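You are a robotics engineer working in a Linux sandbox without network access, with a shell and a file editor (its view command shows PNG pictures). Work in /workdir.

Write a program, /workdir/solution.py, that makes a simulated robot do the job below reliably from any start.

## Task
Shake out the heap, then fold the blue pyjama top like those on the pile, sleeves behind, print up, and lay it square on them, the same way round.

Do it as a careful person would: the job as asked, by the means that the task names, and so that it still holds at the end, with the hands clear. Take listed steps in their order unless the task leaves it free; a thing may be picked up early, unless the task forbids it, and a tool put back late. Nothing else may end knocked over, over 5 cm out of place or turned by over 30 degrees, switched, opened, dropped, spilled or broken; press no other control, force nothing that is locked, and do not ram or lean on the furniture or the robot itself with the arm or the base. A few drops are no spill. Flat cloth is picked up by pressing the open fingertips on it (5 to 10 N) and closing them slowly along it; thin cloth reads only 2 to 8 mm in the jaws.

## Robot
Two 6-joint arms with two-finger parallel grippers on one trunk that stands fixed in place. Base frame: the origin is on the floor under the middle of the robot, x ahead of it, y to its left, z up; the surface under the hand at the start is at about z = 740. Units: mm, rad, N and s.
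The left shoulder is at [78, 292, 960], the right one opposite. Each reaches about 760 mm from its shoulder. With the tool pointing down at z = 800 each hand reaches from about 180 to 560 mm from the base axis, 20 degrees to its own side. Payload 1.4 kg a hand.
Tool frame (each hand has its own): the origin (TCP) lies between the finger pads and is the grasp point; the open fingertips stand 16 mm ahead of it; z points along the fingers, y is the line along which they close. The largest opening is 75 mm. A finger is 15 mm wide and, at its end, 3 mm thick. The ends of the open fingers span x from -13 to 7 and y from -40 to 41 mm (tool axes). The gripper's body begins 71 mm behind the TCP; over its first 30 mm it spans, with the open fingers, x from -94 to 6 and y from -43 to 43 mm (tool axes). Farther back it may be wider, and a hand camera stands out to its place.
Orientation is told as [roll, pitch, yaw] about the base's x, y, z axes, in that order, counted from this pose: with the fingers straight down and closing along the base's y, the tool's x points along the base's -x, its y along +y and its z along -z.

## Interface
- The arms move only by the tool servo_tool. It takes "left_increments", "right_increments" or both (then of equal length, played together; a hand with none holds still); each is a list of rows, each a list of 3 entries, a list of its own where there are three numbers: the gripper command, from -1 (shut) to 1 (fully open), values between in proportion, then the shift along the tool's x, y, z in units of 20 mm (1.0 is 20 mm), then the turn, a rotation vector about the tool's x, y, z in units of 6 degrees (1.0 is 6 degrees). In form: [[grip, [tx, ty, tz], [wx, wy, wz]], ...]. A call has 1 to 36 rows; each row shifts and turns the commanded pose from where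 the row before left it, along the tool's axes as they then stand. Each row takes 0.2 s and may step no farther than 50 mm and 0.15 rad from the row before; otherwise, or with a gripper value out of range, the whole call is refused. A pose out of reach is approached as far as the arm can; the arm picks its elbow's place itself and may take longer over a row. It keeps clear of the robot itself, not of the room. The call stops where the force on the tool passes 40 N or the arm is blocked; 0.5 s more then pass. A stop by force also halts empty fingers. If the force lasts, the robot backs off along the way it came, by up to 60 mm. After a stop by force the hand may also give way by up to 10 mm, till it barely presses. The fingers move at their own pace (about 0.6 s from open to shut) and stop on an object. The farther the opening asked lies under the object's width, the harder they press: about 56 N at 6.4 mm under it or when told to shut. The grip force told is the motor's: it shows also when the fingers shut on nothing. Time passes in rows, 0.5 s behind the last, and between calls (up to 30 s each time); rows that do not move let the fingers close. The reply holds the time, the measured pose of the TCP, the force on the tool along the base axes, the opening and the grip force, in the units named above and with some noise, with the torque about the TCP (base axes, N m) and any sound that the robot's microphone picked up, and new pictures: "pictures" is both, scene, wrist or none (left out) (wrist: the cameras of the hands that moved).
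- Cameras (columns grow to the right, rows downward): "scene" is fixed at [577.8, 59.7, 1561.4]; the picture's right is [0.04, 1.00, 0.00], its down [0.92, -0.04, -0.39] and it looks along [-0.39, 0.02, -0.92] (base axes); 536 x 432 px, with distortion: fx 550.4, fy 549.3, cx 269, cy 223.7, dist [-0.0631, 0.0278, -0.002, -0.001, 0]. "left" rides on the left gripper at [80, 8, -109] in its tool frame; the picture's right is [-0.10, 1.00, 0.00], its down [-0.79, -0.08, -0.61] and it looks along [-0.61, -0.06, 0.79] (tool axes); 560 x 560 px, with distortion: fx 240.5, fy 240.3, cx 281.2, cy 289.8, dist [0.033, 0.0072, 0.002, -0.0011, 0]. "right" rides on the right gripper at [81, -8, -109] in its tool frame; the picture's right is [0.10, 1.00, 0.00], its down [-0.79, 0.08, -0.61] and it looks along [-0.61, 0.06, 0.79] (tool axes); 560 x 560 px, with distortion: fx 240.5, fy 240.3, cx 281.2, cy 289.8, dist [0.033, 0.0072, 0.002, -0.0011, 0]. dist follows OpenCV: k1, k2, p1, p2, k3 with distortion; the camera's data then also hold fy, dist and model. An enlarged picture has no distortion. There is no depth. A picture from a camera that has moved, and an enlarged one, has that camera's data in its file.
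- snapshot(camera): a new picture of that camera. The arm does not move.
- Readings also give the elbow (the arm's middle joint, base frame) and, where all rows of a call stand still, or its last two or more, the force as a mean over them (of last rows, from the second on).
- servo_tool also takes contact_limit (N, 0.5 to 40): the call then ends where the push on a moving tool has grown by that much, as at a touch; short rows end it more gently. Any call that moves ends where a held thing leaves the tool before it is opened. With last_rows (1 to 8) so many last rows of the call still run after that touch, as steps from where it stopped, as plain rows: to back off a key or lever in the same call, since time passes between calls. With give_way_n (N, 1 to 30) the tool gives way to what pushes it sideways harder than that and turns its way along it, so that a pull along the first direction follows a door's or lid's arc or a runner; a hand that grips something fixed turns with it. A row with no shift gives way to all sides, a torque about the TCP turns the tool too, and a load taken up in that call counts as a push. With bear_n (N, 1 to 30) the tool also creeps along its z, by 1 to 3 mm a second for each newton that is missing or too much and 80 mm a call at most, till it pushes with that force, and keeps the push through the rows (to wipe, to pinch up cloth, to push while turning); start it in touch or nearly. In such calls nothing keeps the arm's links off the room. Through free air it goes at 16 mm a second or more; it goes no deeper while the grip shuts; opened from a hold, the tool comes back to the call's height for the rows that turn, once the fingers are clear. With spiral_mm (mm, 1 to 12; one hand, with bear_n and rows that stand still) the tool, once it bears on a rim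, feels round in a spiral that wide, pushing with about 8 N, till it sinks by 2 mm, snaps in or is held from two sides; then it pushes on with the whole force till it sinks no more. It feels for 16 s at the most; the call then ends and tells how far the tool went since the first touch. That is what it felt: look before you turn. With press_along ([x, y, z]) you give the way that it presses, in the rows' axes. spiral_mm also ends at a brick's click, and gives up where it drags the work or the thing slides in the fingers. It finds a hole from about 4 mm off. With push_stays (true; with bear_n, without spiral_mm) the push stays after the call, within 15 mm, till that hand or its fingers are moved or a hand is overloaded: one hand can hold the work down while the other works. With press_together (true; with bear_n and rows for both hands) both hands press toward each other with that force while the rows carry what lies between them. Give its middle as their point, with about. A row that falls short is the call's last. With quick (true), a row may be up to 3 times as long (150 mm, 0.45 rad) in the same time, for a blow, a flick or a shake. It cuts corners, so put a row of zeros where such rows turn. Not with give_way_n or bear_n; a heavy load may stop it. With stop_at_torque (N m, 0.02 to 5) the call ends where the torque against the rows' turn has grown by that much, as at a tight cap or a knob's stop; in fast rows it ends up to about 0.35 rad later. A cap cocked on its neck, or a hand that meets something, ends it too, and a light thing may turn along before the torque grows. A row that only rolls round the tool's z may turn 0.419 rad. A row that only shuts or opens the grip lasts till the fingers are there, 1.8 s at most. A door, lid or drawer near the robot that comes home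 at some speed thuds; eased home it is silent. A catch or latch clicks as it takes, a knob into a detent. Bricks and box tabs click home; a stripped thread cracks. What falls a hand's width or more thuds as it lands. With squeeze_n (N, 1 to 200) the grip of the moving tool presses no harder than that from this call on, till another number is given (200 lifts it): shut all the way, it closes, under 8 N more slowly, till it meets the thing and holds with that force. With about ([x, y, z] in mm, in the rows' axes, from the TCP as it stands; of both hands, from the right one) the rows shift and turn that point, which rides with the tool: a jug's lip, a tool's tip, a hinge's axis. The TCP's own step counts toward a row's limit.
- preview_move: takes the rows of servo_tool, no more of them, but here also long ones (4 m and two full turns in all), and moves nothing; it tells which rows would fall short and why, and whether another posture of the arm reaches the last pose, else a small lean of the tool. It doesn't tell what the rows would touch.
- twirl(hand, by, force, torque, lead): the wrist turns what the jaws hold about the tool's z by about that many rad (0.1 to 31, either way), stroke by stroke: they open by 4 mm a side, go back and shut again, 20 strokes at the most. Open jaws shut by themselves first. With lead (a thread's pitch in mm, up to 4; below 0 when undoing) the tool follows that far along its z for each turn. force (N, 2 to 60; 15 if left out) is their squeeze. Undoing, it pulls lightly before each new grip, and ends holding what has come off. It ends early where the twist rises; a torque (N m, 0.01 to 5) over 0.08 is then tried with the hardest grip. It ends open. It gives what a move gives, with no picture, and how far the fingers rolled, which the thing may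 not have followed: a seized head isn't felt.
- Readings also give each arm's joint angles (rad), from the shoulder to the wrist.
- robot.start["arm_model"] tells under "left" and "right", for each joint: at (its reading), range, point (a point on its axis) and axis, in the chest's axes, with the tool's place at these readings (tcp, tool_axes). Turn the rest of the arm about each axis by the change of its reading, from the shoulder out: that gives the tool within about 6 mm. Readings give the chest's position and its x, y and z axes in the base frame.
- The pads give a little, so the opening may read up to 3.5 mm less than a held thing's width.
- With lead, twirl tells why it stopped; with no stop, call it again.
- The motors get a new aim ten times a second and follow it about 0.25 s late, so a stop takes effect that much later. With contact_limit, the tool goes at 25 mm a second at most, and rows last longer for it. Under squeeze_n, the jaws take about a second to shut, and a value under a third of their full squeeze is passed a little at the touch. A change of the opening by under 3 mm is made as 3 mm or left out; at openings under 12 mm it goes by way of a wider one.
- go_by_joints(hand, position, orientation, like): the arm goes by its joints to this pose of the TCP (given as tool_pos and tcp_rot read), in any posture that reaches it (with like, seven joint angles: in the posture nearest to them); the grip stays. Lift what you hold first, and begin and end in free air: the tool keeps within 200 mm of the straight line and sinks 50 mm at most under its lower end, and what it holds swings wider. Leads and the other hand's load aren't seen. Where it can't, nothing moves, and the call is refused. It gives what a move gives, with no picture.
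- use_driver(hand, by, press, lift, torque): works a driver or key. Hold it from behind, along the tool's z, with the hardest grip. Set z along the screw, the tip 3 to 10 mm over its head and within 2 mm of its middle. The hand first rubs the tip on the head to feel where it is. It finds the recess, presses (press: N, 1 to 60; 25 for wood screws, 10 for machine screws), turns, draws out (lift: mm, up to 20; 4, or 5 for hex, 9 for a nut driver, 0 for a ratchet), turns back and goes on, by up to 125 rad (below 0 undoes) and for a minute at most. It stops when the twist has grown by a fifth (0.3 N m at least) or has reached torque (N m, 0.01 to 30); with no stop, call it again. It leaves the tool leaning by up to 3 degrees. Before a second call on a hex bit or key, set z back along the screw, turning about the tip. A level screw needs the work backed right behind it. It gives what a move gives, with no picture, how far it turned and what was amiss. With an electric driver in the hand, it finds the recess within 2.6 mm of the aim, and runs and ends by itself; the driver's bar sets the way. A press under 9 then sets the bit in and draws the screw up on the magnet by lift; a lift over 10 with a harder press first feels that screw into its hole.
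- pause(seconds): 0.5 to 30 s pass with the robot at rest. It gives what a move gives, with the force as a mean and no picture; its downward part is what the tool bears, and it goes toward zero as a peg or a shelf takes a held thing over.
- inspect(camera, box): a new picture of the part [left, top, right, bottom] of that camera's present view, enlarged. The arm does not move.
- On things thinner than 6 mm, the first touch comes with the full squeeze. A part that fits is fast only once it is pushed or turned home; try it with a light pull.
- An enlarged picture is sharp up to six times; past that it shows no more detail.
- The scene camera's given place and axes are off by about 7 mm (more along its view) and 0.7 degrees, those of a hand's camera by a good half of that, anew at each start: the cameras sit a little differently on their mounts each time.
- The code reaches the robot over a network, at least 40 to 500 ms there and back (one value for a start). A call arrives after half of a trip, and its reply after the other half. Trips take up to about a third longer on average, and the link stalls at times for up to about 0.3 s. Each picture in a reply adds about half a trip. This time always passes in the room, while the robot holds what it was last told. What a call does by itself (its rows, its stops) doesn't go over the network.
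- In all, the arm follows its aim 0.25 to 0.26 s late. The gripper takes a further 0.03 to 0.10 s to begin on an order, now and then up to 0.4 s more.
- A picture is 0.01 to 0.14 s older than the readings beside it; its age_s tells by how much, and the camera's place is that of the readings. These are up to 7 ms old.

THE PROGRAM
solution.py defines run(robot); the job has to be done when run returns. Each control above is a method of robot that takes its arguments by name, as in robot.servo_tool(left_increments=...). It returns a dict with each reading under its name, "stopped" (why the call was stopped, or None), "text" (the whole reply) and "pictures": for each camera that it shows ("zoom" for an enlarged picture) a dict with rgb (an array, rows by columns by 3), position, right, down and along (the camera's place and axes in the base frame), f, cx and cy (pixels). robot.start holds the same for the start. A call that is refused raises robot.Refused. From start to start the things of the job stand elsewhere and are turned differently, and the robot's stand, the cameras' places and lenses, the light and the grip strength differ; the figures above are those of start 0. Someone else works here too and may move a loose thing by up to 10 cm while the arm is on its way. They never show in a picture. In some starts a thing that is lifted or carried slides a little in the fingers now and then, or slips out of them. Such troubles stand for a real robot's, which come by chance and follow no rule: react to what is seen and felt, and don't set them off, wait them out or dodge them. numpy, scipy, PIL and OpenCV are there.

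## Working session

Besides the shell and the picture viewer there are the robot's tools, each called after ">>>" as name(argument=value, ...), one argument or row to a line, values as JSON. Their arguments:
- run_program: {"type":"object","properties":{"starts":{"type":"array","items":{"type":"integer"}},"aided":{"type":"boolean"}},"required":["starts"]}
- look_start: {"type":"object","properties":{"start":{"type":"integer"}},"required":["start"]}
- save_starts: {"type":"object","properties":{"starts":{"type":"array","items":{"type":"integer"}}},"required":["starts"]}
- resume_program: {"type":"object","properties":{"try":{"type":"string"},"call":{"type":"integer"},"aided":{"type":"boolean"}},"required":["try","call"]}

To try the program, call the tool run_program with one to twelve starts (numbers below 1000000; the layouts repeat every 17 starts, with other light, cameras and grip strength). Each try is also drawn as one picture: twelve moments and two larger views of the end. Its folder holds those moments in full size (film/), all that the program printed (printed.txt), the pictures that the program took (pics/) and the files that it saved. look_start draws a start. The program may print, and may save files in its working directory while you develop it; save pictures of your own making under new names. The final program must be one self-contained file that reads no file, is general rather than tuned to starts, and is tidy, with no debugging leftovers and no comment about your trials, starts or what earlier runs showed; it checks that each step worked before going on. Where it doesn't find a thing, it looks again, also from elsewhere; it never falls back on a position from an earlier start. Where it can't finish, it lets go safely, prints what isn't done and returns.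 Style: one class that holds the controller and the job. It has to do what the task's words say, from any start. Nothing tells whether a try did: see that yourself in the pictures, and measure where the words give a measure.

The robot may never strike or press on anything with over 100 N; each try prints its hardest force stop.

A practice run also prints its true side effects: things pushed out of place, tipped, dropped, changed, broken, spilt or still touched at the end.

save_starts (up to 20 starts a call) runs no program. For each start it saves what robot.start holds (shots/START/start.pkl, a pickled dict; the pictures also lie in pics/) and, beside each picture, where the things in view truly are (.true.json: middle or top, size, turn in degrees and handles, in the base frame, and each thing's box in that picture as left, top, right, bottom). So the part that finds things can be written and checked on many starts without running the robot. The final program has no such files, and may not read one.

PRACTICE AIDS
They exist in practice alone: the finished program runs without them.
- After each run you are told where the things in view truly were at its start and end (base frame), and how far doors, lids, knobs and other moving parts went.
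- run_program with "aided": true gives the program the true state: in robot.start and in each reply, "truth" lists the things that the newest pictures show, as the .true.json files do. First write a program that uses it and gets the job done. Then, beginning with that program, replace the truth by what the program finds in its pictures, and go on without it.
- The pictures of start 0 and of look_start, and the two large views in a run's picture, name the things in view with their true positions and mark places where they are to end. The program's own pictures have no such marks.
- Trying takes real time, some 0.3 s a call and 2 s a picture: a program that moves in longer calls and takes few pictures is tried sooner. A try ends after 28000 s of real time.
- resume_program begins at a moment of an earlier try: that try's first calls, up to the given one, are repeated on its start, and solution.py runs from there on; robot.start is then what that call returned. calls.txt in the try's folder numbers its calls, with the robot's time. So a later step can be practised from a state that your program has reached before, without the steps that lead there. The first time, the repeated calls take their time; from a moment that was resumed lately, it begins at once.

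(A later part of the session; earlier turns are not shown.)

```bash
cd /workdir && OMP_NUM_THREADS=1 timeout 120 python3 tmp/fin.py 059 '*' -1 4 0.75; ls runs/059_start325 runs/059_start325/film; cat runs/059_start325/printed.txt
```

```text
runs/059_start325:
calls.txt
film
film.png
pics
printed.txt
solution.py

runs/059_start325/film:
00_0s.png
01_36s.png
02_52s.png
03_70s.png
04_95s.png
05_119s.png
06_157s.png
07_191s.png
08_229s.png
09_271s.png
10_322s.png
11_365s.png
The top lies folded on the pile.Traceback (most recent call last):
  File "/workdir/tmp/fin.py", line 19, in <module>
    f=after[i]; v=view(s,f); g=Frame((300,-400),0,(-600,700),(-700,600),4.0)
      ~~~~~^^^
IndexError: list index out of range
```

View /workdir/tmp/a.png

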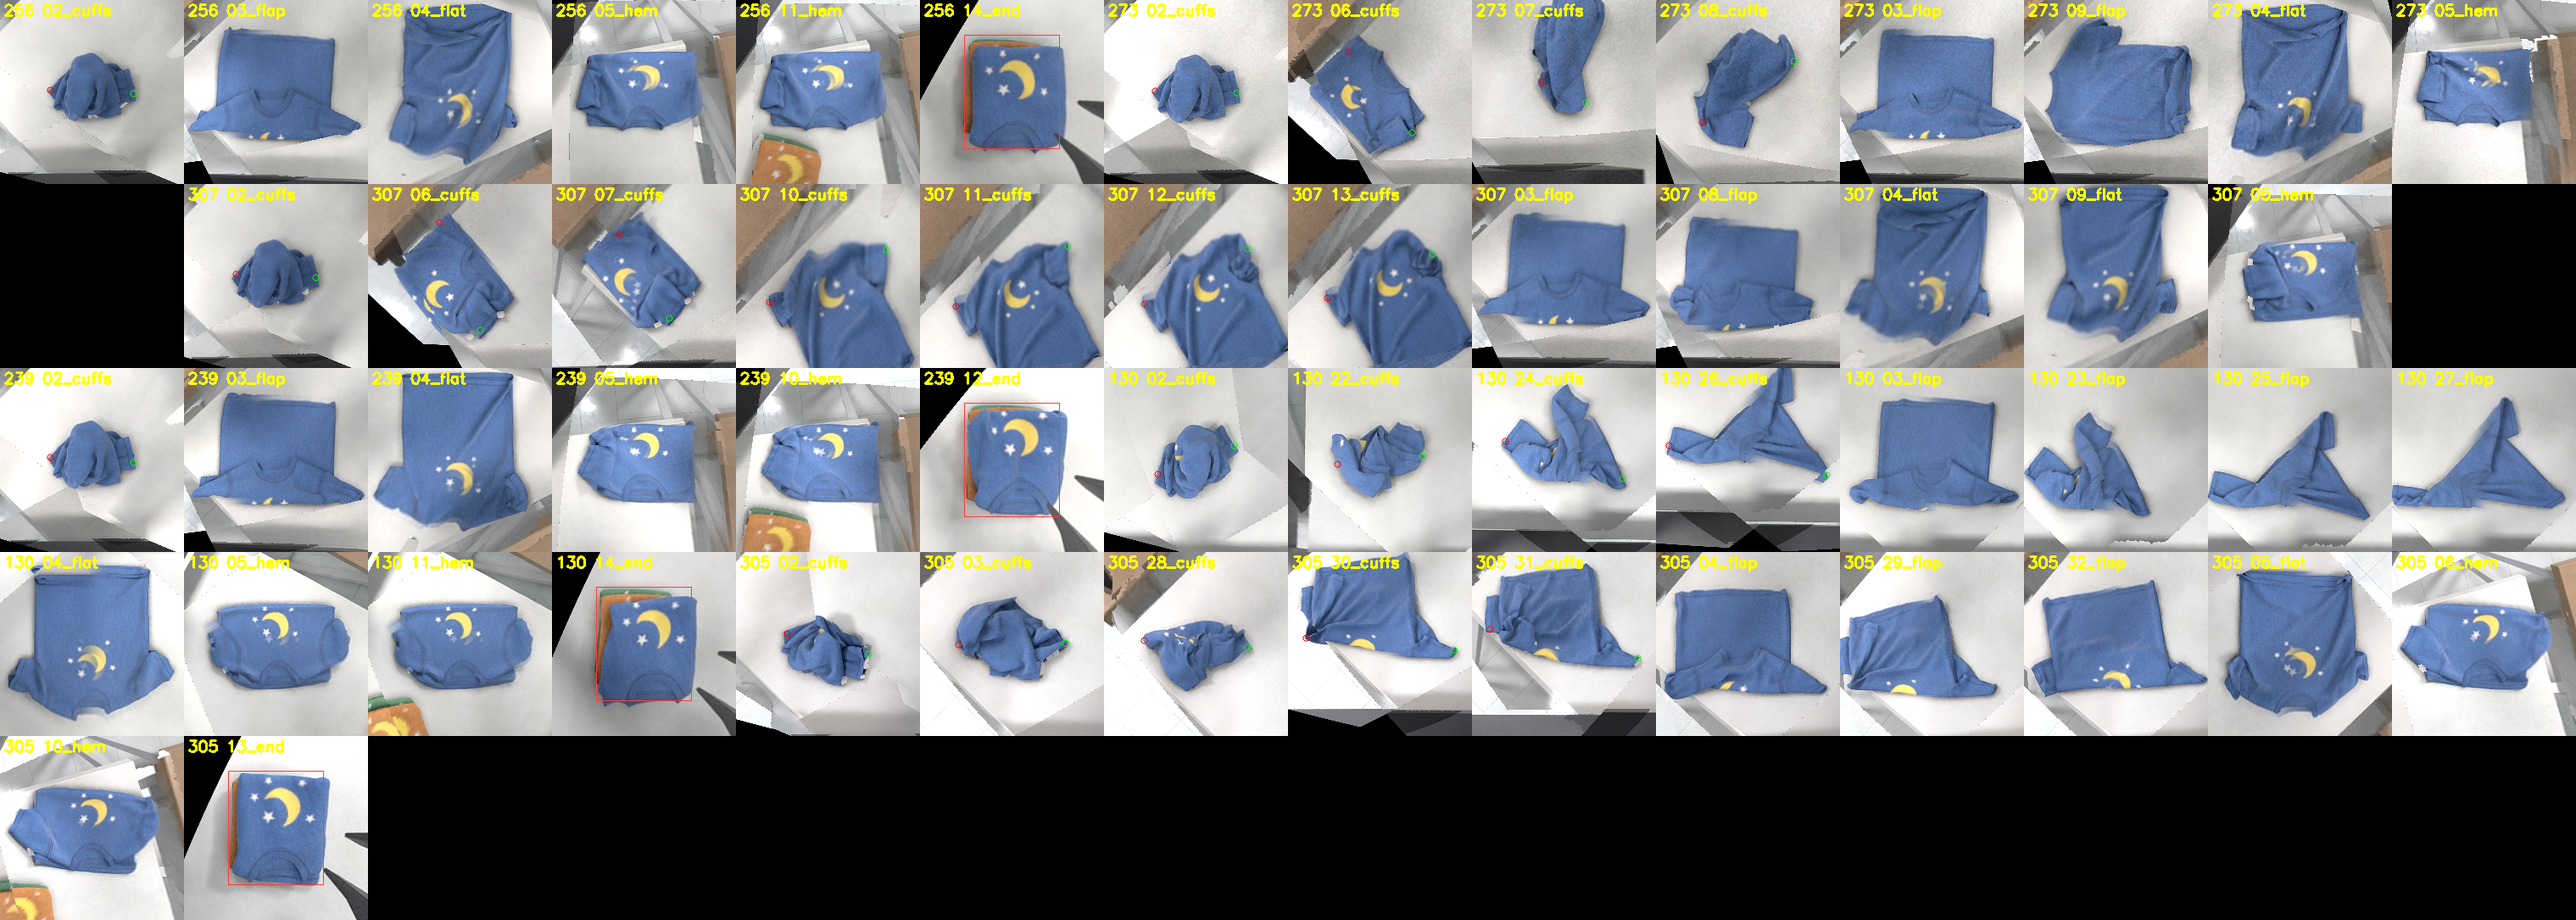

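View /workdir/runs/059_start325/film.png

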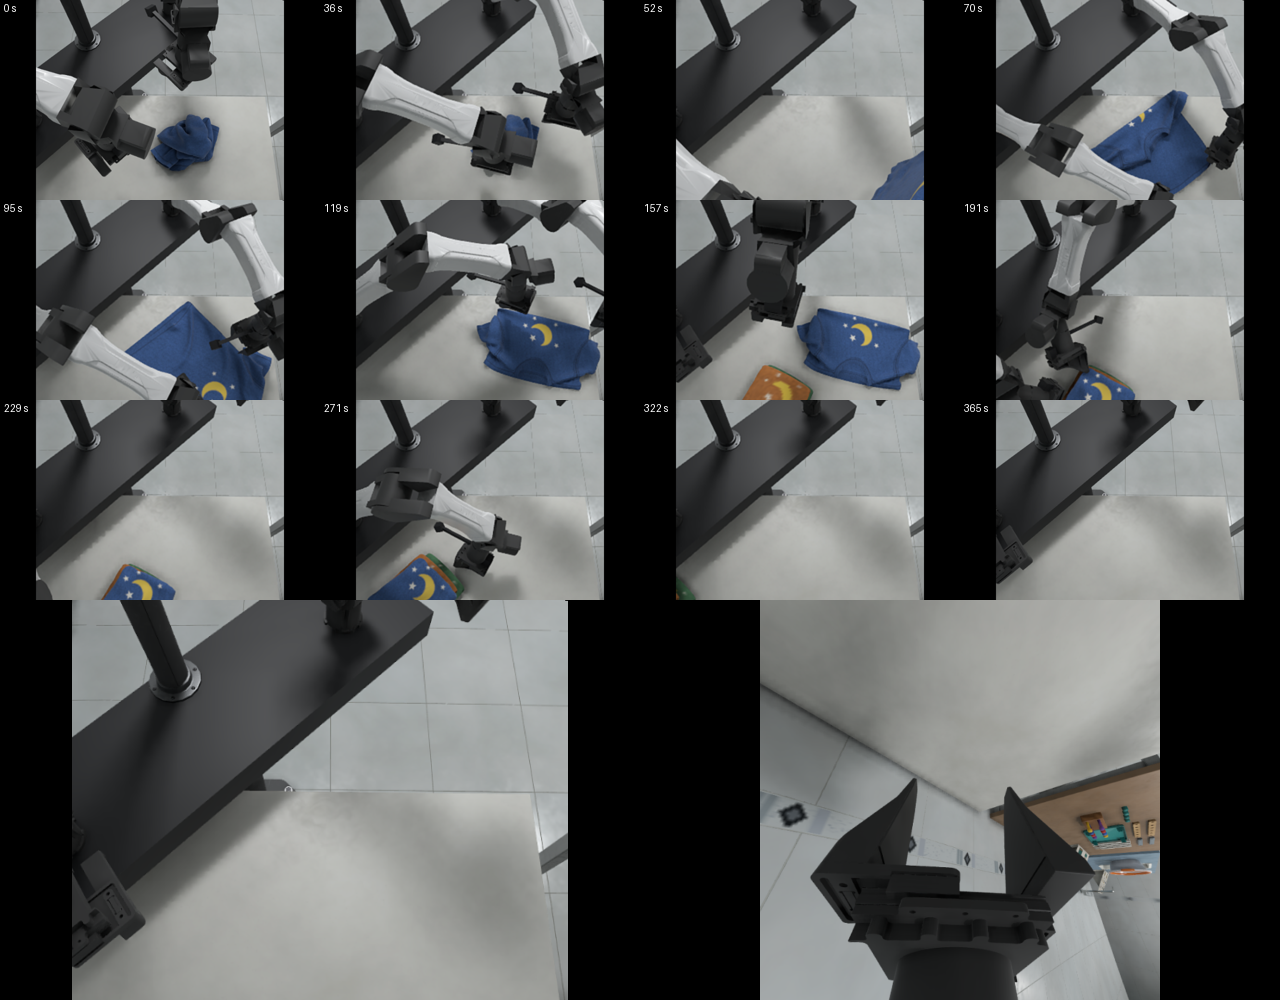

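```bash
cd /workdir && cat tmp/fin.py && OMP_NUM_THREADS=1 timeout 120 python3 tmp/fin.py 059 325,326,327,328,329,330,331,332,333,334,335 -1 4 0.75
```

```text
import sys,glob,json,os,numpy as np,cv2
from PIL import Image
G={}; exec(open('/workdir/dev_055/solution.py').read(),G); T=G['TopFolder']; Frame=G['Frame']
import pickle
LY=pickle.load(open('/workdir/tmp/layouts.pkl','rb'))
run=sys.argv[1]; starts=sys.argv[2].split(',') if sys.argv[2]!='*' else sorted([d.split('start')[1] for d in glob.glob(f'runs/{run}_start*')],key=int)
idx=[int(i) for i in sys.argv[3].split(',')]; cols=int(sys.argv[4]); res=float(sys.argv[5]) if len(sys.argv)>5 else 0.8
def view(s,f):
    j=json.load(open(f[:-3]+'json')); j['rgb']=np.array(Image.open(f).convert('RGB'))
    s.find_lines=lambda v:None
    v=s.view_of('cam'+f[-9:],j); v['raw']=j['rgb']; return v
ims=[]
for k in starts:
    s=T.__new__(T); s.white={}; s.covered=True
    fs=sorted(glob.glob(f'runs/{run}_start{k}/pics/*_right.png')); view(s,fs[0])
    both=[i for i,f in enumerate(fs) if os.path.exists(f.replace('right','left'))]; after=fs[both[-1]+1:]
    for i in idx:
        if i>=len(after): ims.append(ims[0]*0); continue
        f=after[i]; v=view(s,f); g=Frame((300,-400),0,(-600,700),(-700,600),4.0)
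        m=s.silhouette([v],g,805); c=g.xy(*g.cells(m).mean(0))
        sc,F=max((s.print_in(v,Frame(c,h).moved(-114,0),807,50,30) for h in range(0,360,60)),key=lambda r:r[0])
        g=F.grid((-60,290),(-150,150),1.0); m=s.silhouette([v],g,800); cells=g.cells(m)
        (cx,cy),(w,h),a=cv2.minAreaRect(cells.astype(np.float32)); a=(a+45)%90-45
        F=F.moved(cx,cy,a); q=F.st(g.xy(*cells.T)); 
        g=F.grid((-165,165),(-150,150),res); im=cv2.remap(v['raw'],*s.project(v,g.points(800)),cv2.INTER_CUBIC)
        im=((im/np.percentile(im,99)).clip(0,1)**0.8*255).astype(np.uint8)
        p=lambda a,b:(int((b+150)/res),int((a+165)/res)); cv2.rectangle(im,p(-114.5,-94.5),p(114.5,94.5),(255,60,60),1)
        im=np.ascontiguousarray(im[:,::-1]); t=f'{k} {os.path.basename(f)[:3]} {np.ptp(q[:,0]):.0f}x{np.ptp(q[:,1]):.0f} skew {a:.0f}'
        cv2.putText(im,t,(4,14),0,0.5,(0,0,0),3); cv2.putText(im,t,(4,14),0,0.5,(255,255,0),1); ims.append(im); print(t,len(after))
while len(ims)%cols: ims.append(ims[0]*0)
Image.fromarray(np.vstack([np.hstack(ims[i:i+cols]) for i in range(0,len(ims),cols)])).save('tmp/a.png')
325 208 226x183 skew 0 9
326 177 204x183 skew -5 7
327 223 197x182 skew -2 12
328 411 209x205 skew -3 8
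329 166 207x202 skew 0 6
330 229 227x196 skew -9 10
331 179 221x209 skew -1 7
332 210 224x226 skew -3 8
333 234 199x192 skew -4 12
334 369 220x205 skew -10 10
335 175 210x202 skew -2 8
```

View /workdir/tmp/a.png

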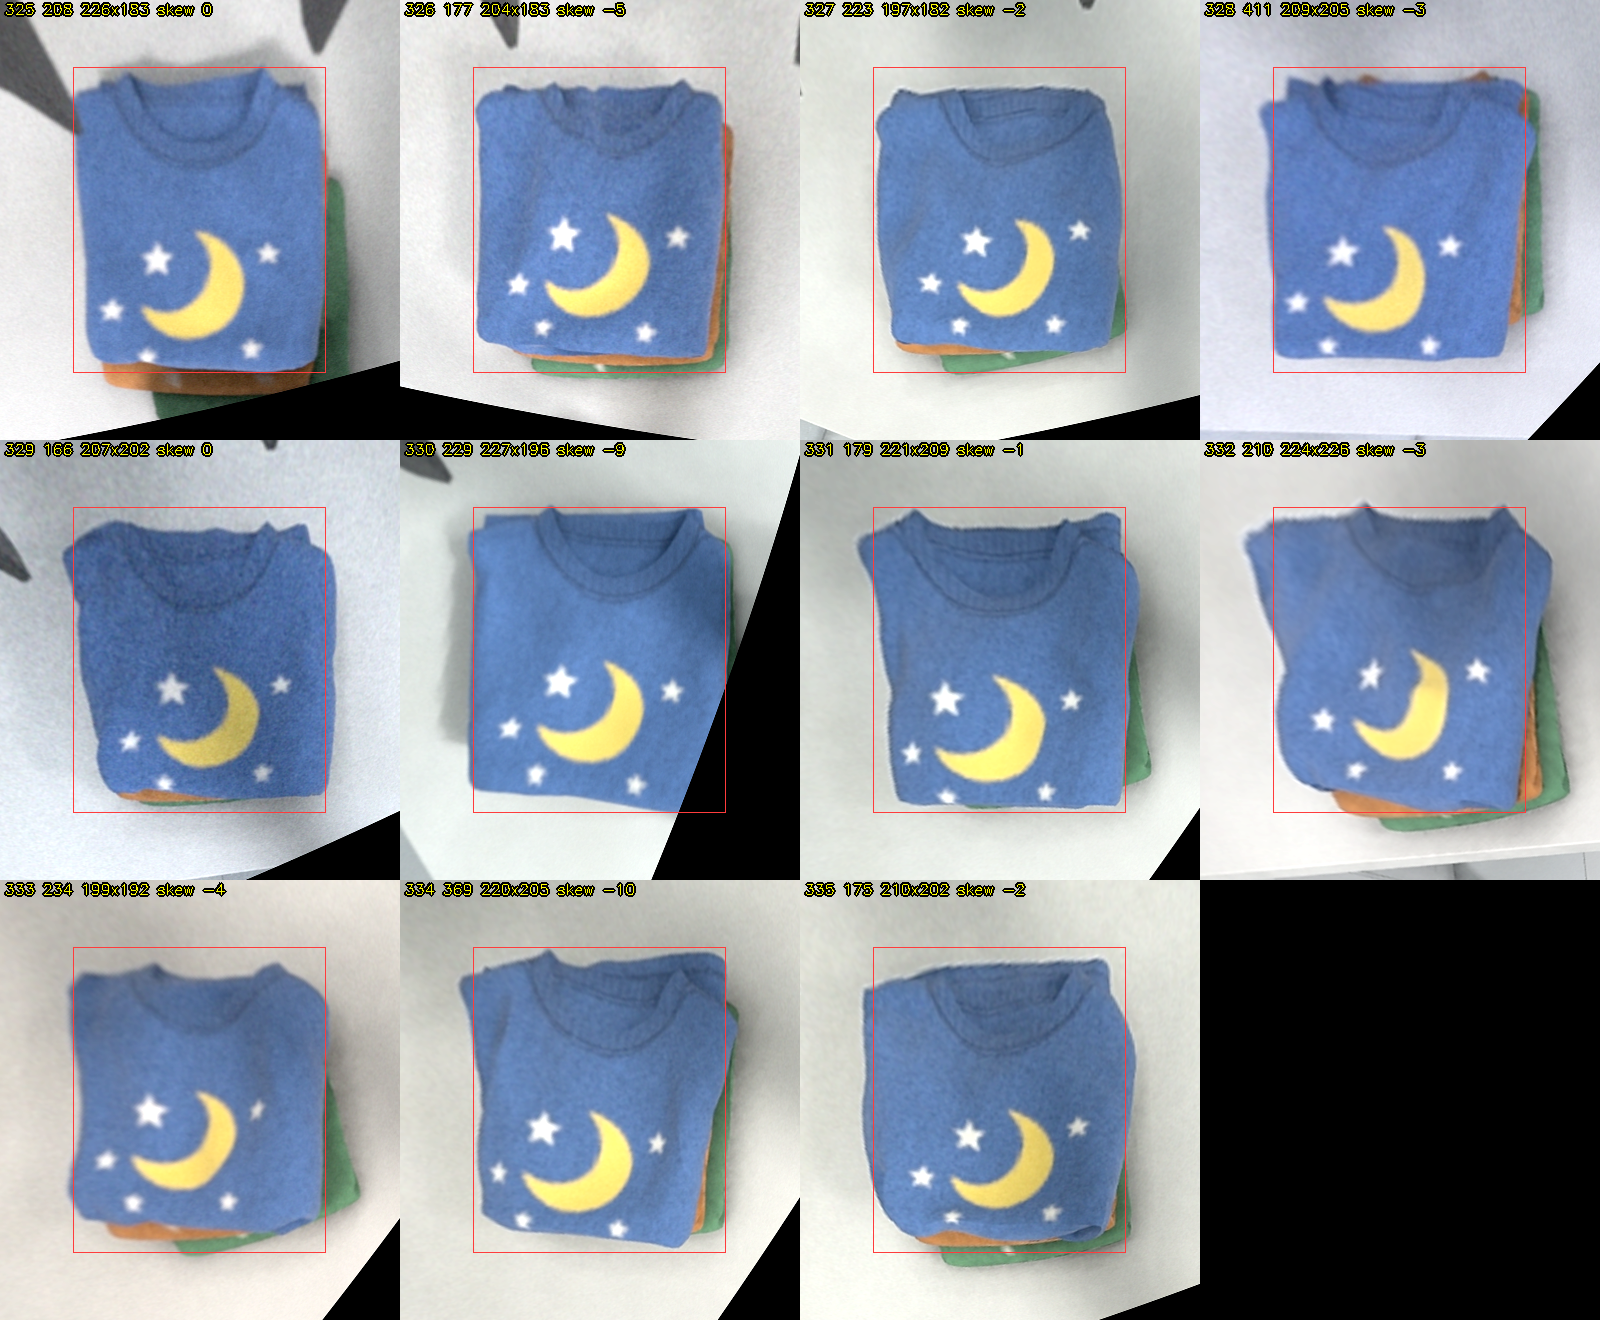

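```bash
cd /workdir && OMP_NUM_THREADS=1 timeout 200 python3 tmp/fin.py 059 325,327,331,332,334 0,1,2,3,4,5,6,7,8,9,10,11 12 1.6 | awk '{printf "%s | ", $0} END {print ""}'
```

```text
325 094 219x185 skew -3 9 | 325 097 222x185 skew -1 9 | 325 113 225x185 skew -1 9 | 325 134 222x186 skew 0 9 | 325 152 221x182 skew -1 9 | 325 169 222x183 skew -2 9 | 325 183 222x183 skew -2 9 | 325 196 225x183 skew -2 9 | 325 208 226x183 skew 0 9 | 327 089 215x183 skew -3 12 | 327 091 214x184 skew -3 12 | 327 106 206x183 skew -2 12 | 327 116 203x182 skew -2 12 | 327 126 203x181 skew -2 12 | 327 136 200x181 skew -2 12 | 327 150 197x175 skew -3 12 | 327 171 195x176 skew -2 12 | 327 191 200x180 skew -3 12 | 327 201 201x181 skew -3 12 | 327 213 198x181 skew -2 12 | 327 223 197x182 skew -2 12 | 331 092 219x188 skew -4 7 | 331 095 220x187 skew -5 7 | 331 109 219x190 skew -4 7 | 331 128 216x188 skew -1 7 | 331 149 217x192 skew -2 7 | 331 169 219x204 skew -1 7 | 331 179 221x209 skew -1 7 | 332 129 219x211 skew -9 8 | 332 132 220x211 skew -9 8 | 332 144 216x209 skew -7 8 | 332 163 221x210 skew -6 8 | 332 176 223x217 skew -6 8 | 332 188 220x216 skew -2 8 | 332 200 222x222 skew -3 8 | 332 210 224x226 skew -3 8 | 334 247 210x189 skew -5 10 | 334 249 210x190 skew -4 10 | 334 263 217x189 skew -3 10 | 334 274 215x190 skew -4 10 | 334 296 219x195 skew -5 10 | 334 316 219x197 skew -7 10 | 334 333 219x200 skew -9 10 | 334 345 216x198 skew -14 10 | 334 360 218x204 skew -11 10 | 334 369 220x205 skew -10 10 | 
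```

View /workdir/tmp/a.png

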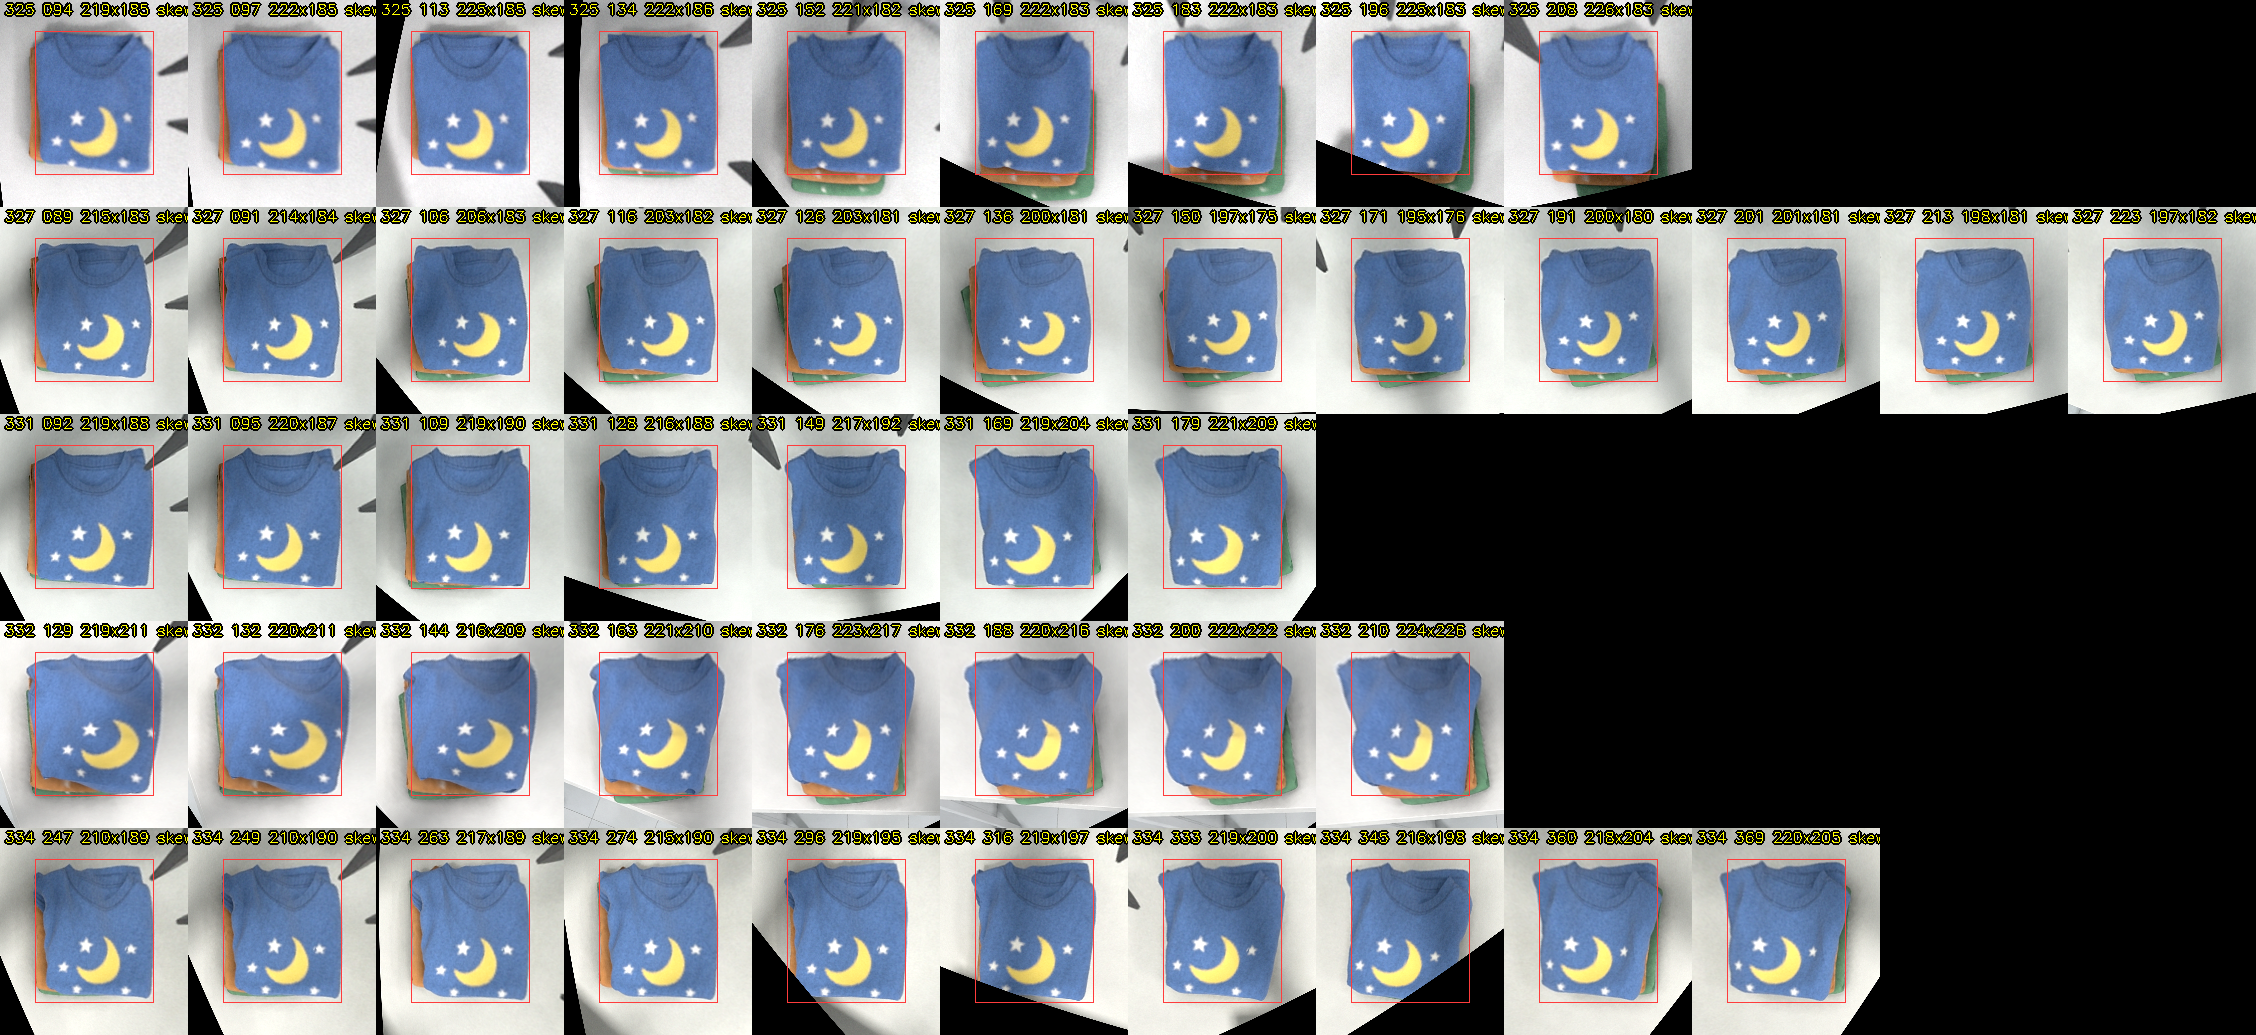

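View /workdir/runs/059_start332/film.png

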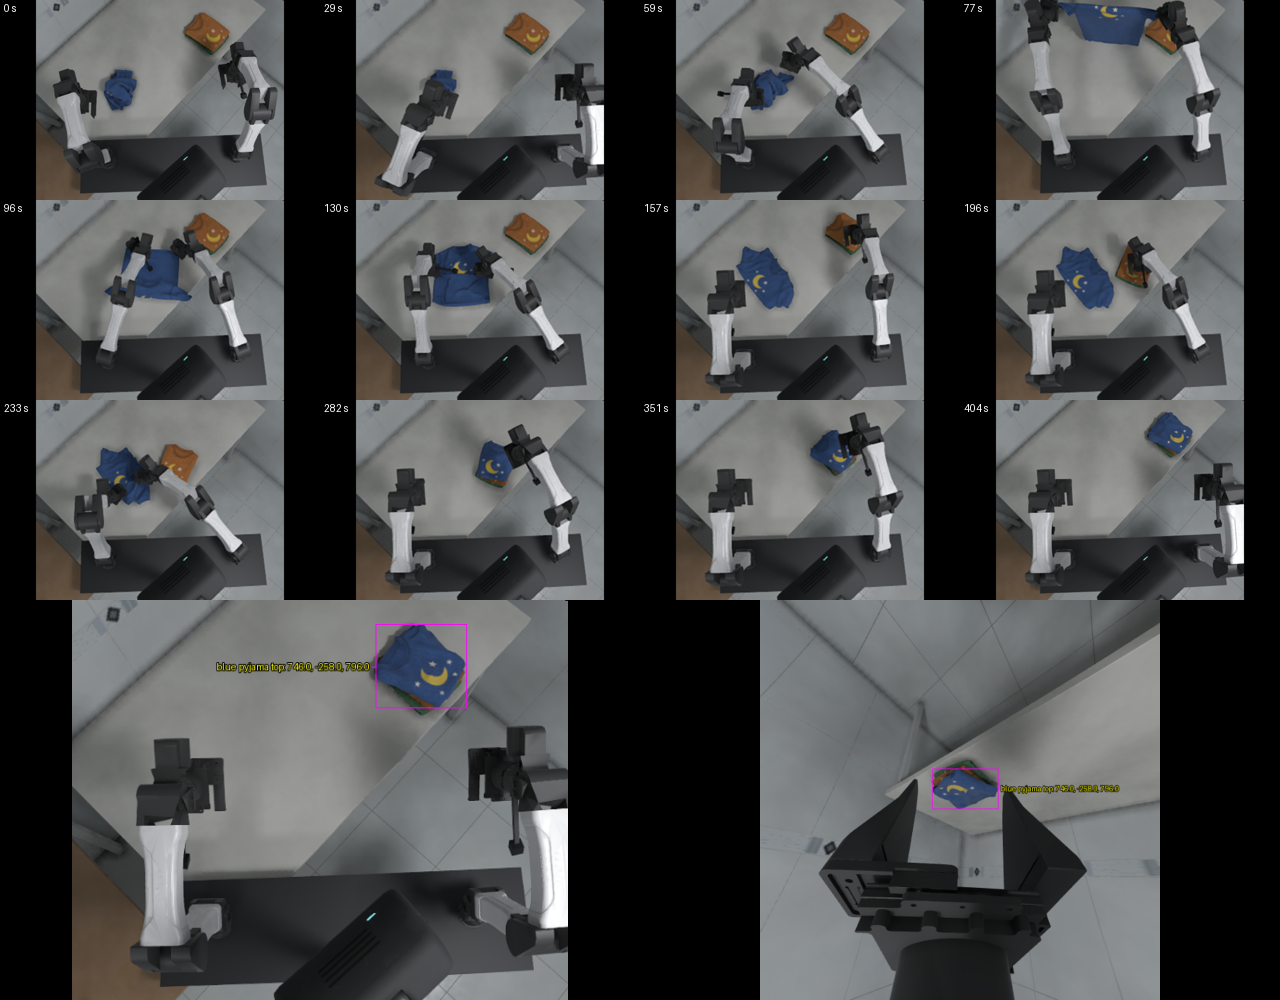

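View /workdir/runs/059_start324/film.png

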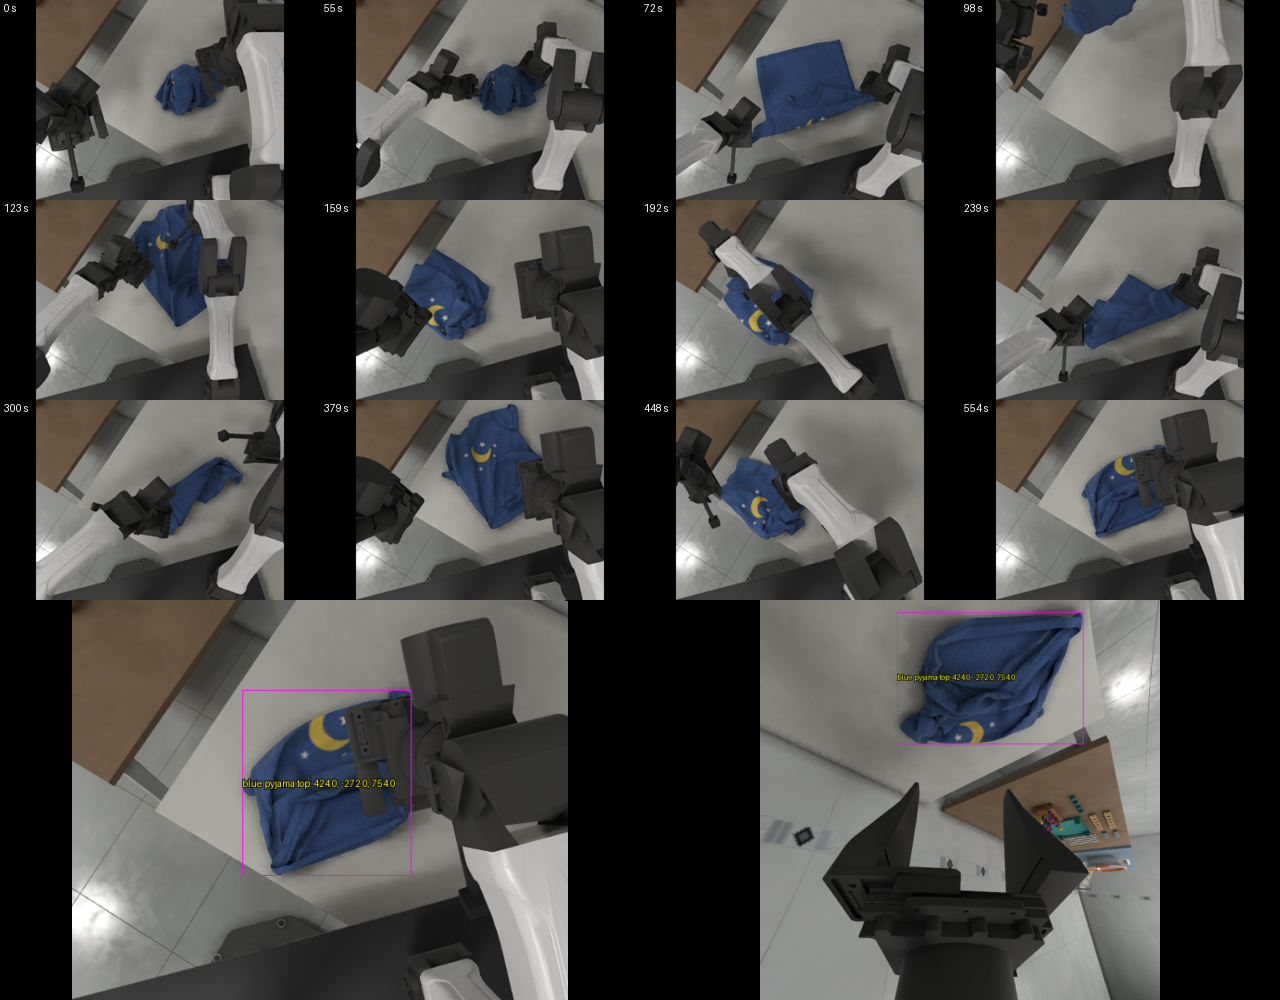

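```bash
cd /workdir && cmp solution.py runs/059_start335/solution.py && echo same_as_run; head -c 600 runs/059_start332/calls.txt; echo; for d in runs/059_start*; do echo "== $d: $(grep -ciE 'thud' $d/calls.txt) thuds; $(grep -ciE 'left the|leaves|slip' $d/calls.txt) slips"; grep -iE 'thud|left the|leaves|slip|force|block' $d/calls.txt | cut -c1-200 | head -6; done; grep -n "^class \|^def " solution.py; sed -n 1,30p solution.py
```

```text
same_as_run
1 2.4 s servo_tool
2 6.6 s servo_tool
3 9.9 s servo_tool
4 15.8 s servo_tool
5 28.8 s servo_tool
6 31.9 s servo_tool
7 34.1 s servo_tool
8 35.6 s servo_tool
9 41.9 s servo_tool
10 44.4 s servo_tool
11 50.1 s servo_tool
12 51.4 s servo_tool
13 54.6 s servo_tool
14 59.1 s servo_tool
15 61.5 s servo_tool
16 63.0 s servo_tool
17 64.9 s servo_tool
18 66.3 s servo_tool
19 69.0 s servo_tool
20 70.5 s servo_tool
21 71.6 s servo_tool
22 72.7 s servo_tool
23 74.3 s servo_tool
24 77.0 s servo_tool
25 80.5 s servo_tool
26 81.7 s servo_tool
27 82.8 s servo_tool
28 85.6 s servo_tool
29 90.3 s servo_tool
30 
== runs/059_start324: 0 thuds; 0 slips
== runs/059_start325: 0 thuds; 0 slips
== runs/059_start326: 0 thuds; 0 slips
== runs/059_start327: 0 thuds; 0 slips
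== runs/059_start328: 0 thuds; 0 slips
== runs/059_start329: 0 thuds; 0 slips
== runs/059_start330: 0 thuds; 0 slips
== runs/059_start331: 0 thuds; 0 slips
== runs/059_start332: 0 thuds; 0 slips
== runs/059_start333: 0 thuds; 0 slips
== runs/059_start334: 0 thuds; 0 slips
== runs/059_start335: 0 thuds; 0 slips
109:def turn(axis, degrees):
118:def from_rotvec(vector):
122:def to_rotvec(matrix):
126:def unit(degrees):
130:def bearing(vector):
134:def wrap(degrees, period=360.0):
138:def at_height(xy, z):
142:def attitude(heading, tilt, spin=0.0):
147:def joints_for(hand, pose):
166:def pose_for(hand, joints):
178:def spheres(hand, pose, joints):
190:def sphere_gaps(left, right):
194:def gap_between(poses):
199:def tips_of(pose):
203:def on_tips(point, rotation):
208:def raised(pose, height):
212:def displaced(pose, xy):
216:def backed(pose, length):
220:def azimuth(hand, point):
224:def distance(hand, point):
229:def give(hand, pose):
234:def radial_pose(hand, radius, outward, z, tilt, spin=0.0):
238:def off_box(points, half):
244:def hardship(value, easy, utmost):
250:def print_pattern():
259:def box_pattern(half):
269:class Unfinished(Exception):
273:class Setback(Exception):
277:class Frame:
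313:class TopFolder:
1685:def run(robot):
"""Shakes out a crumpled pyjama top, folds it and lays it on the pile of folded ones.

The top is shaken out by its cuffs, spread by its hem, halved with the lower part behind, and then lifted along one
side's fold and laid on the pile over its other sleeve. Only one hand reaches the pile where it lies, so it is slid
between the hands for that, and pushed back afterward.

Units are mm, degrees and N, in the robot's base frame. A pose is (position, rotation matrix) of a hand's TCP. On the
garment, s runs from the collar to the hem and t across it from its middle; on the pile, s runs toward the collars.
"""
import contextlib
import itertools
from collections import namedtuple

import cv2
import numpy as np
from scipy import ndimage
from scipy.optimize import least_squares
from scipy.spatial.transform import Rotation

# ---------------------------------------------------------------------- the robot

HANDS = ("left", "right")
SIDES = {"left": 1, "right": -1}
UP = np.array([0.0, 0.0, 1.0])
FINGERS_DOWN = np.diag([-1.0, 1.0, -1.0])
FINGERTIPS = np.array([-3.0, 0.0, 16.0])  # in the tool's axes, like the next three
OPEN_TIP = np.array([5.1, 39.6, 16.0])
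CAMERA = np.array([80.0, 0.0, -109.0])
WRIST_TO_TCP = np.array([44.0, 0.0, 166.3])
FINGER_SLANTS = np.array([[22.0, 12.0], [22.0, -12.0], [0.0, 15.0], [0.0, -15.0]])  # of the shut fingers' edges
```

View /workdir/runs/059_start328/film.png

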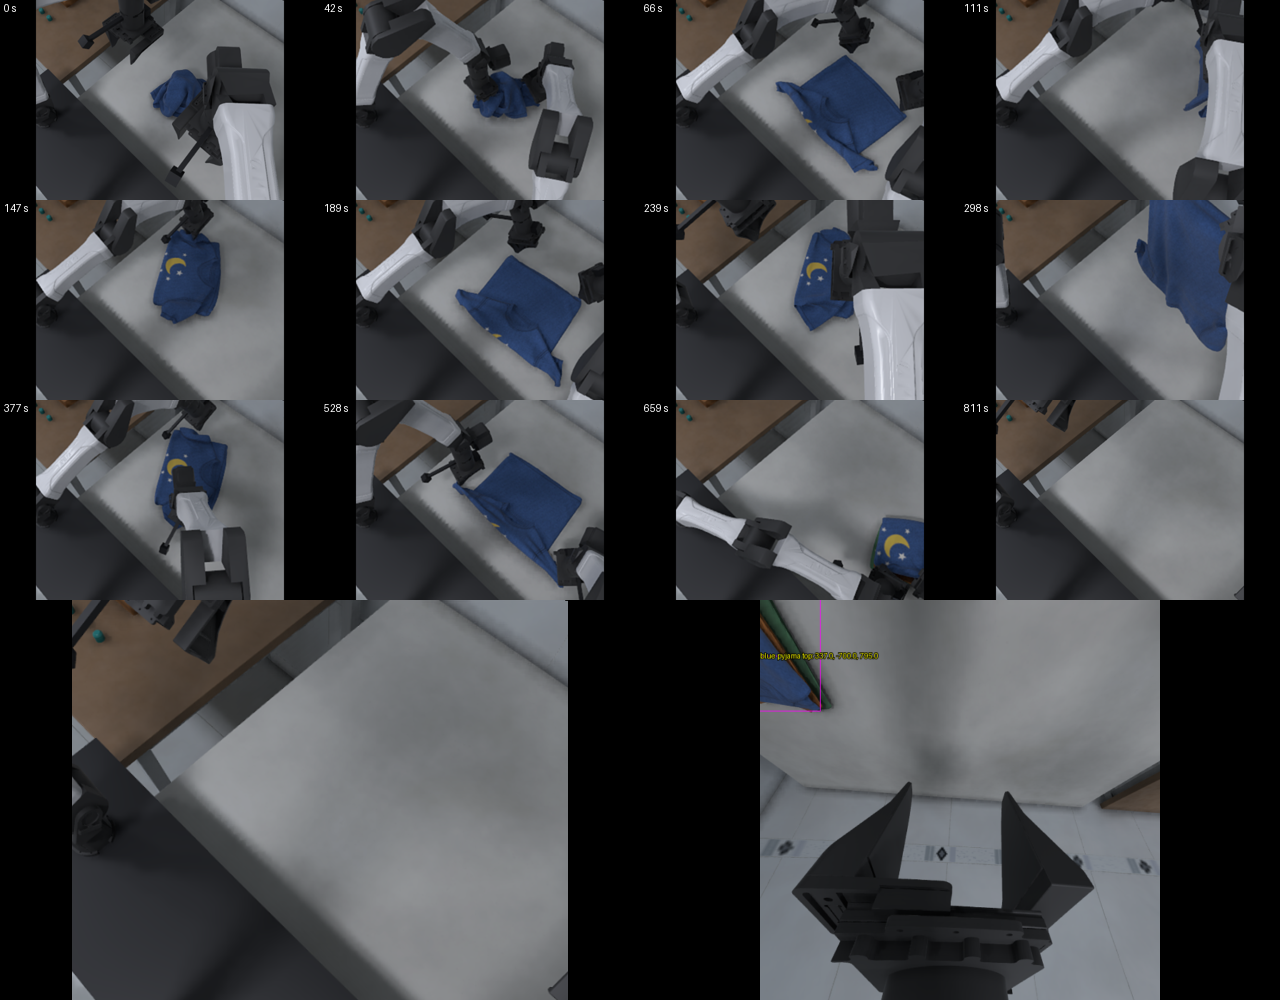

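View /workdir/runs/059_start334/film.png

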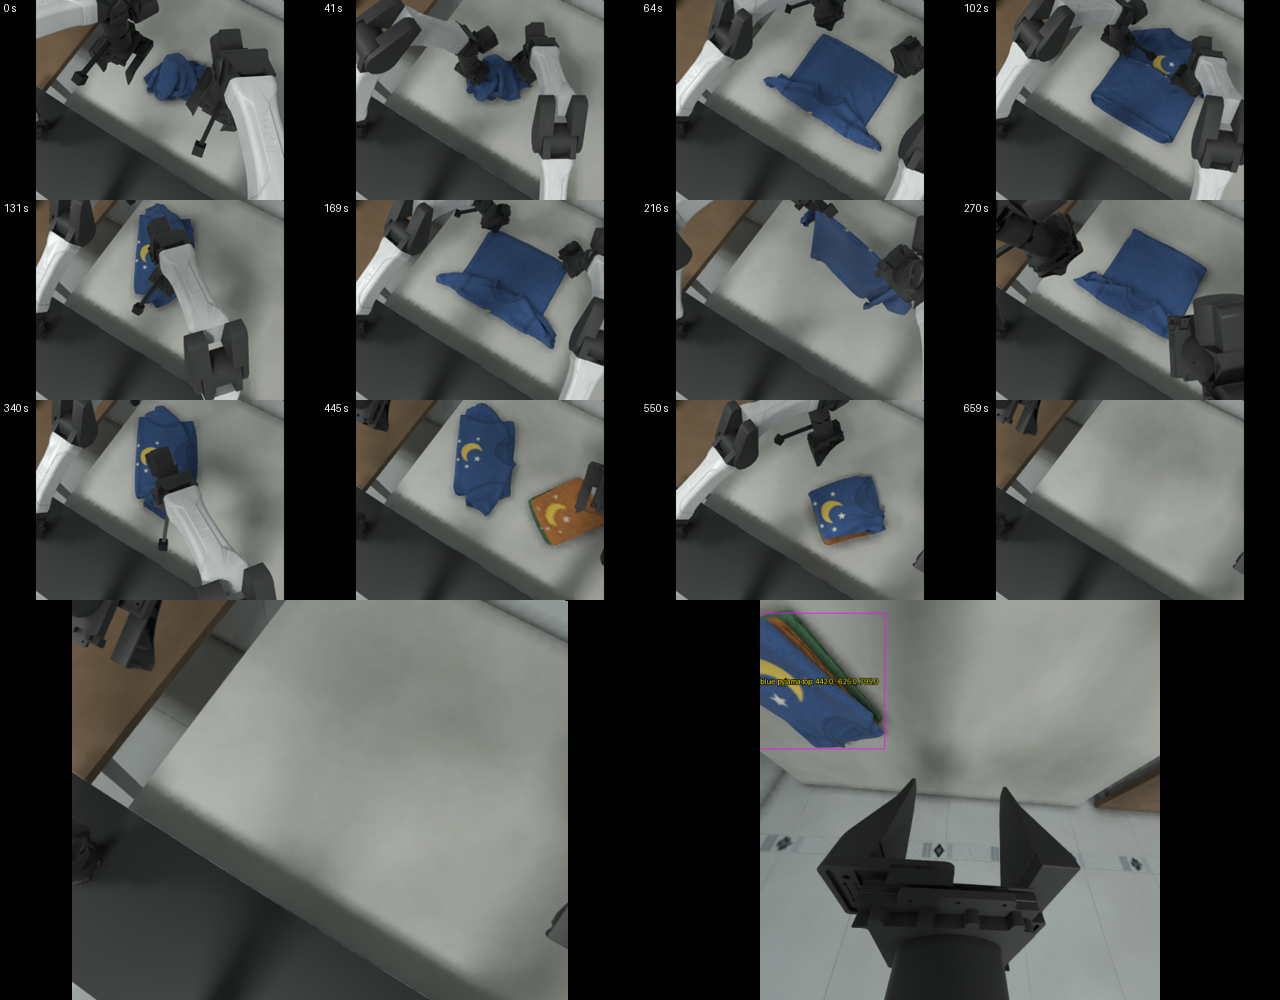

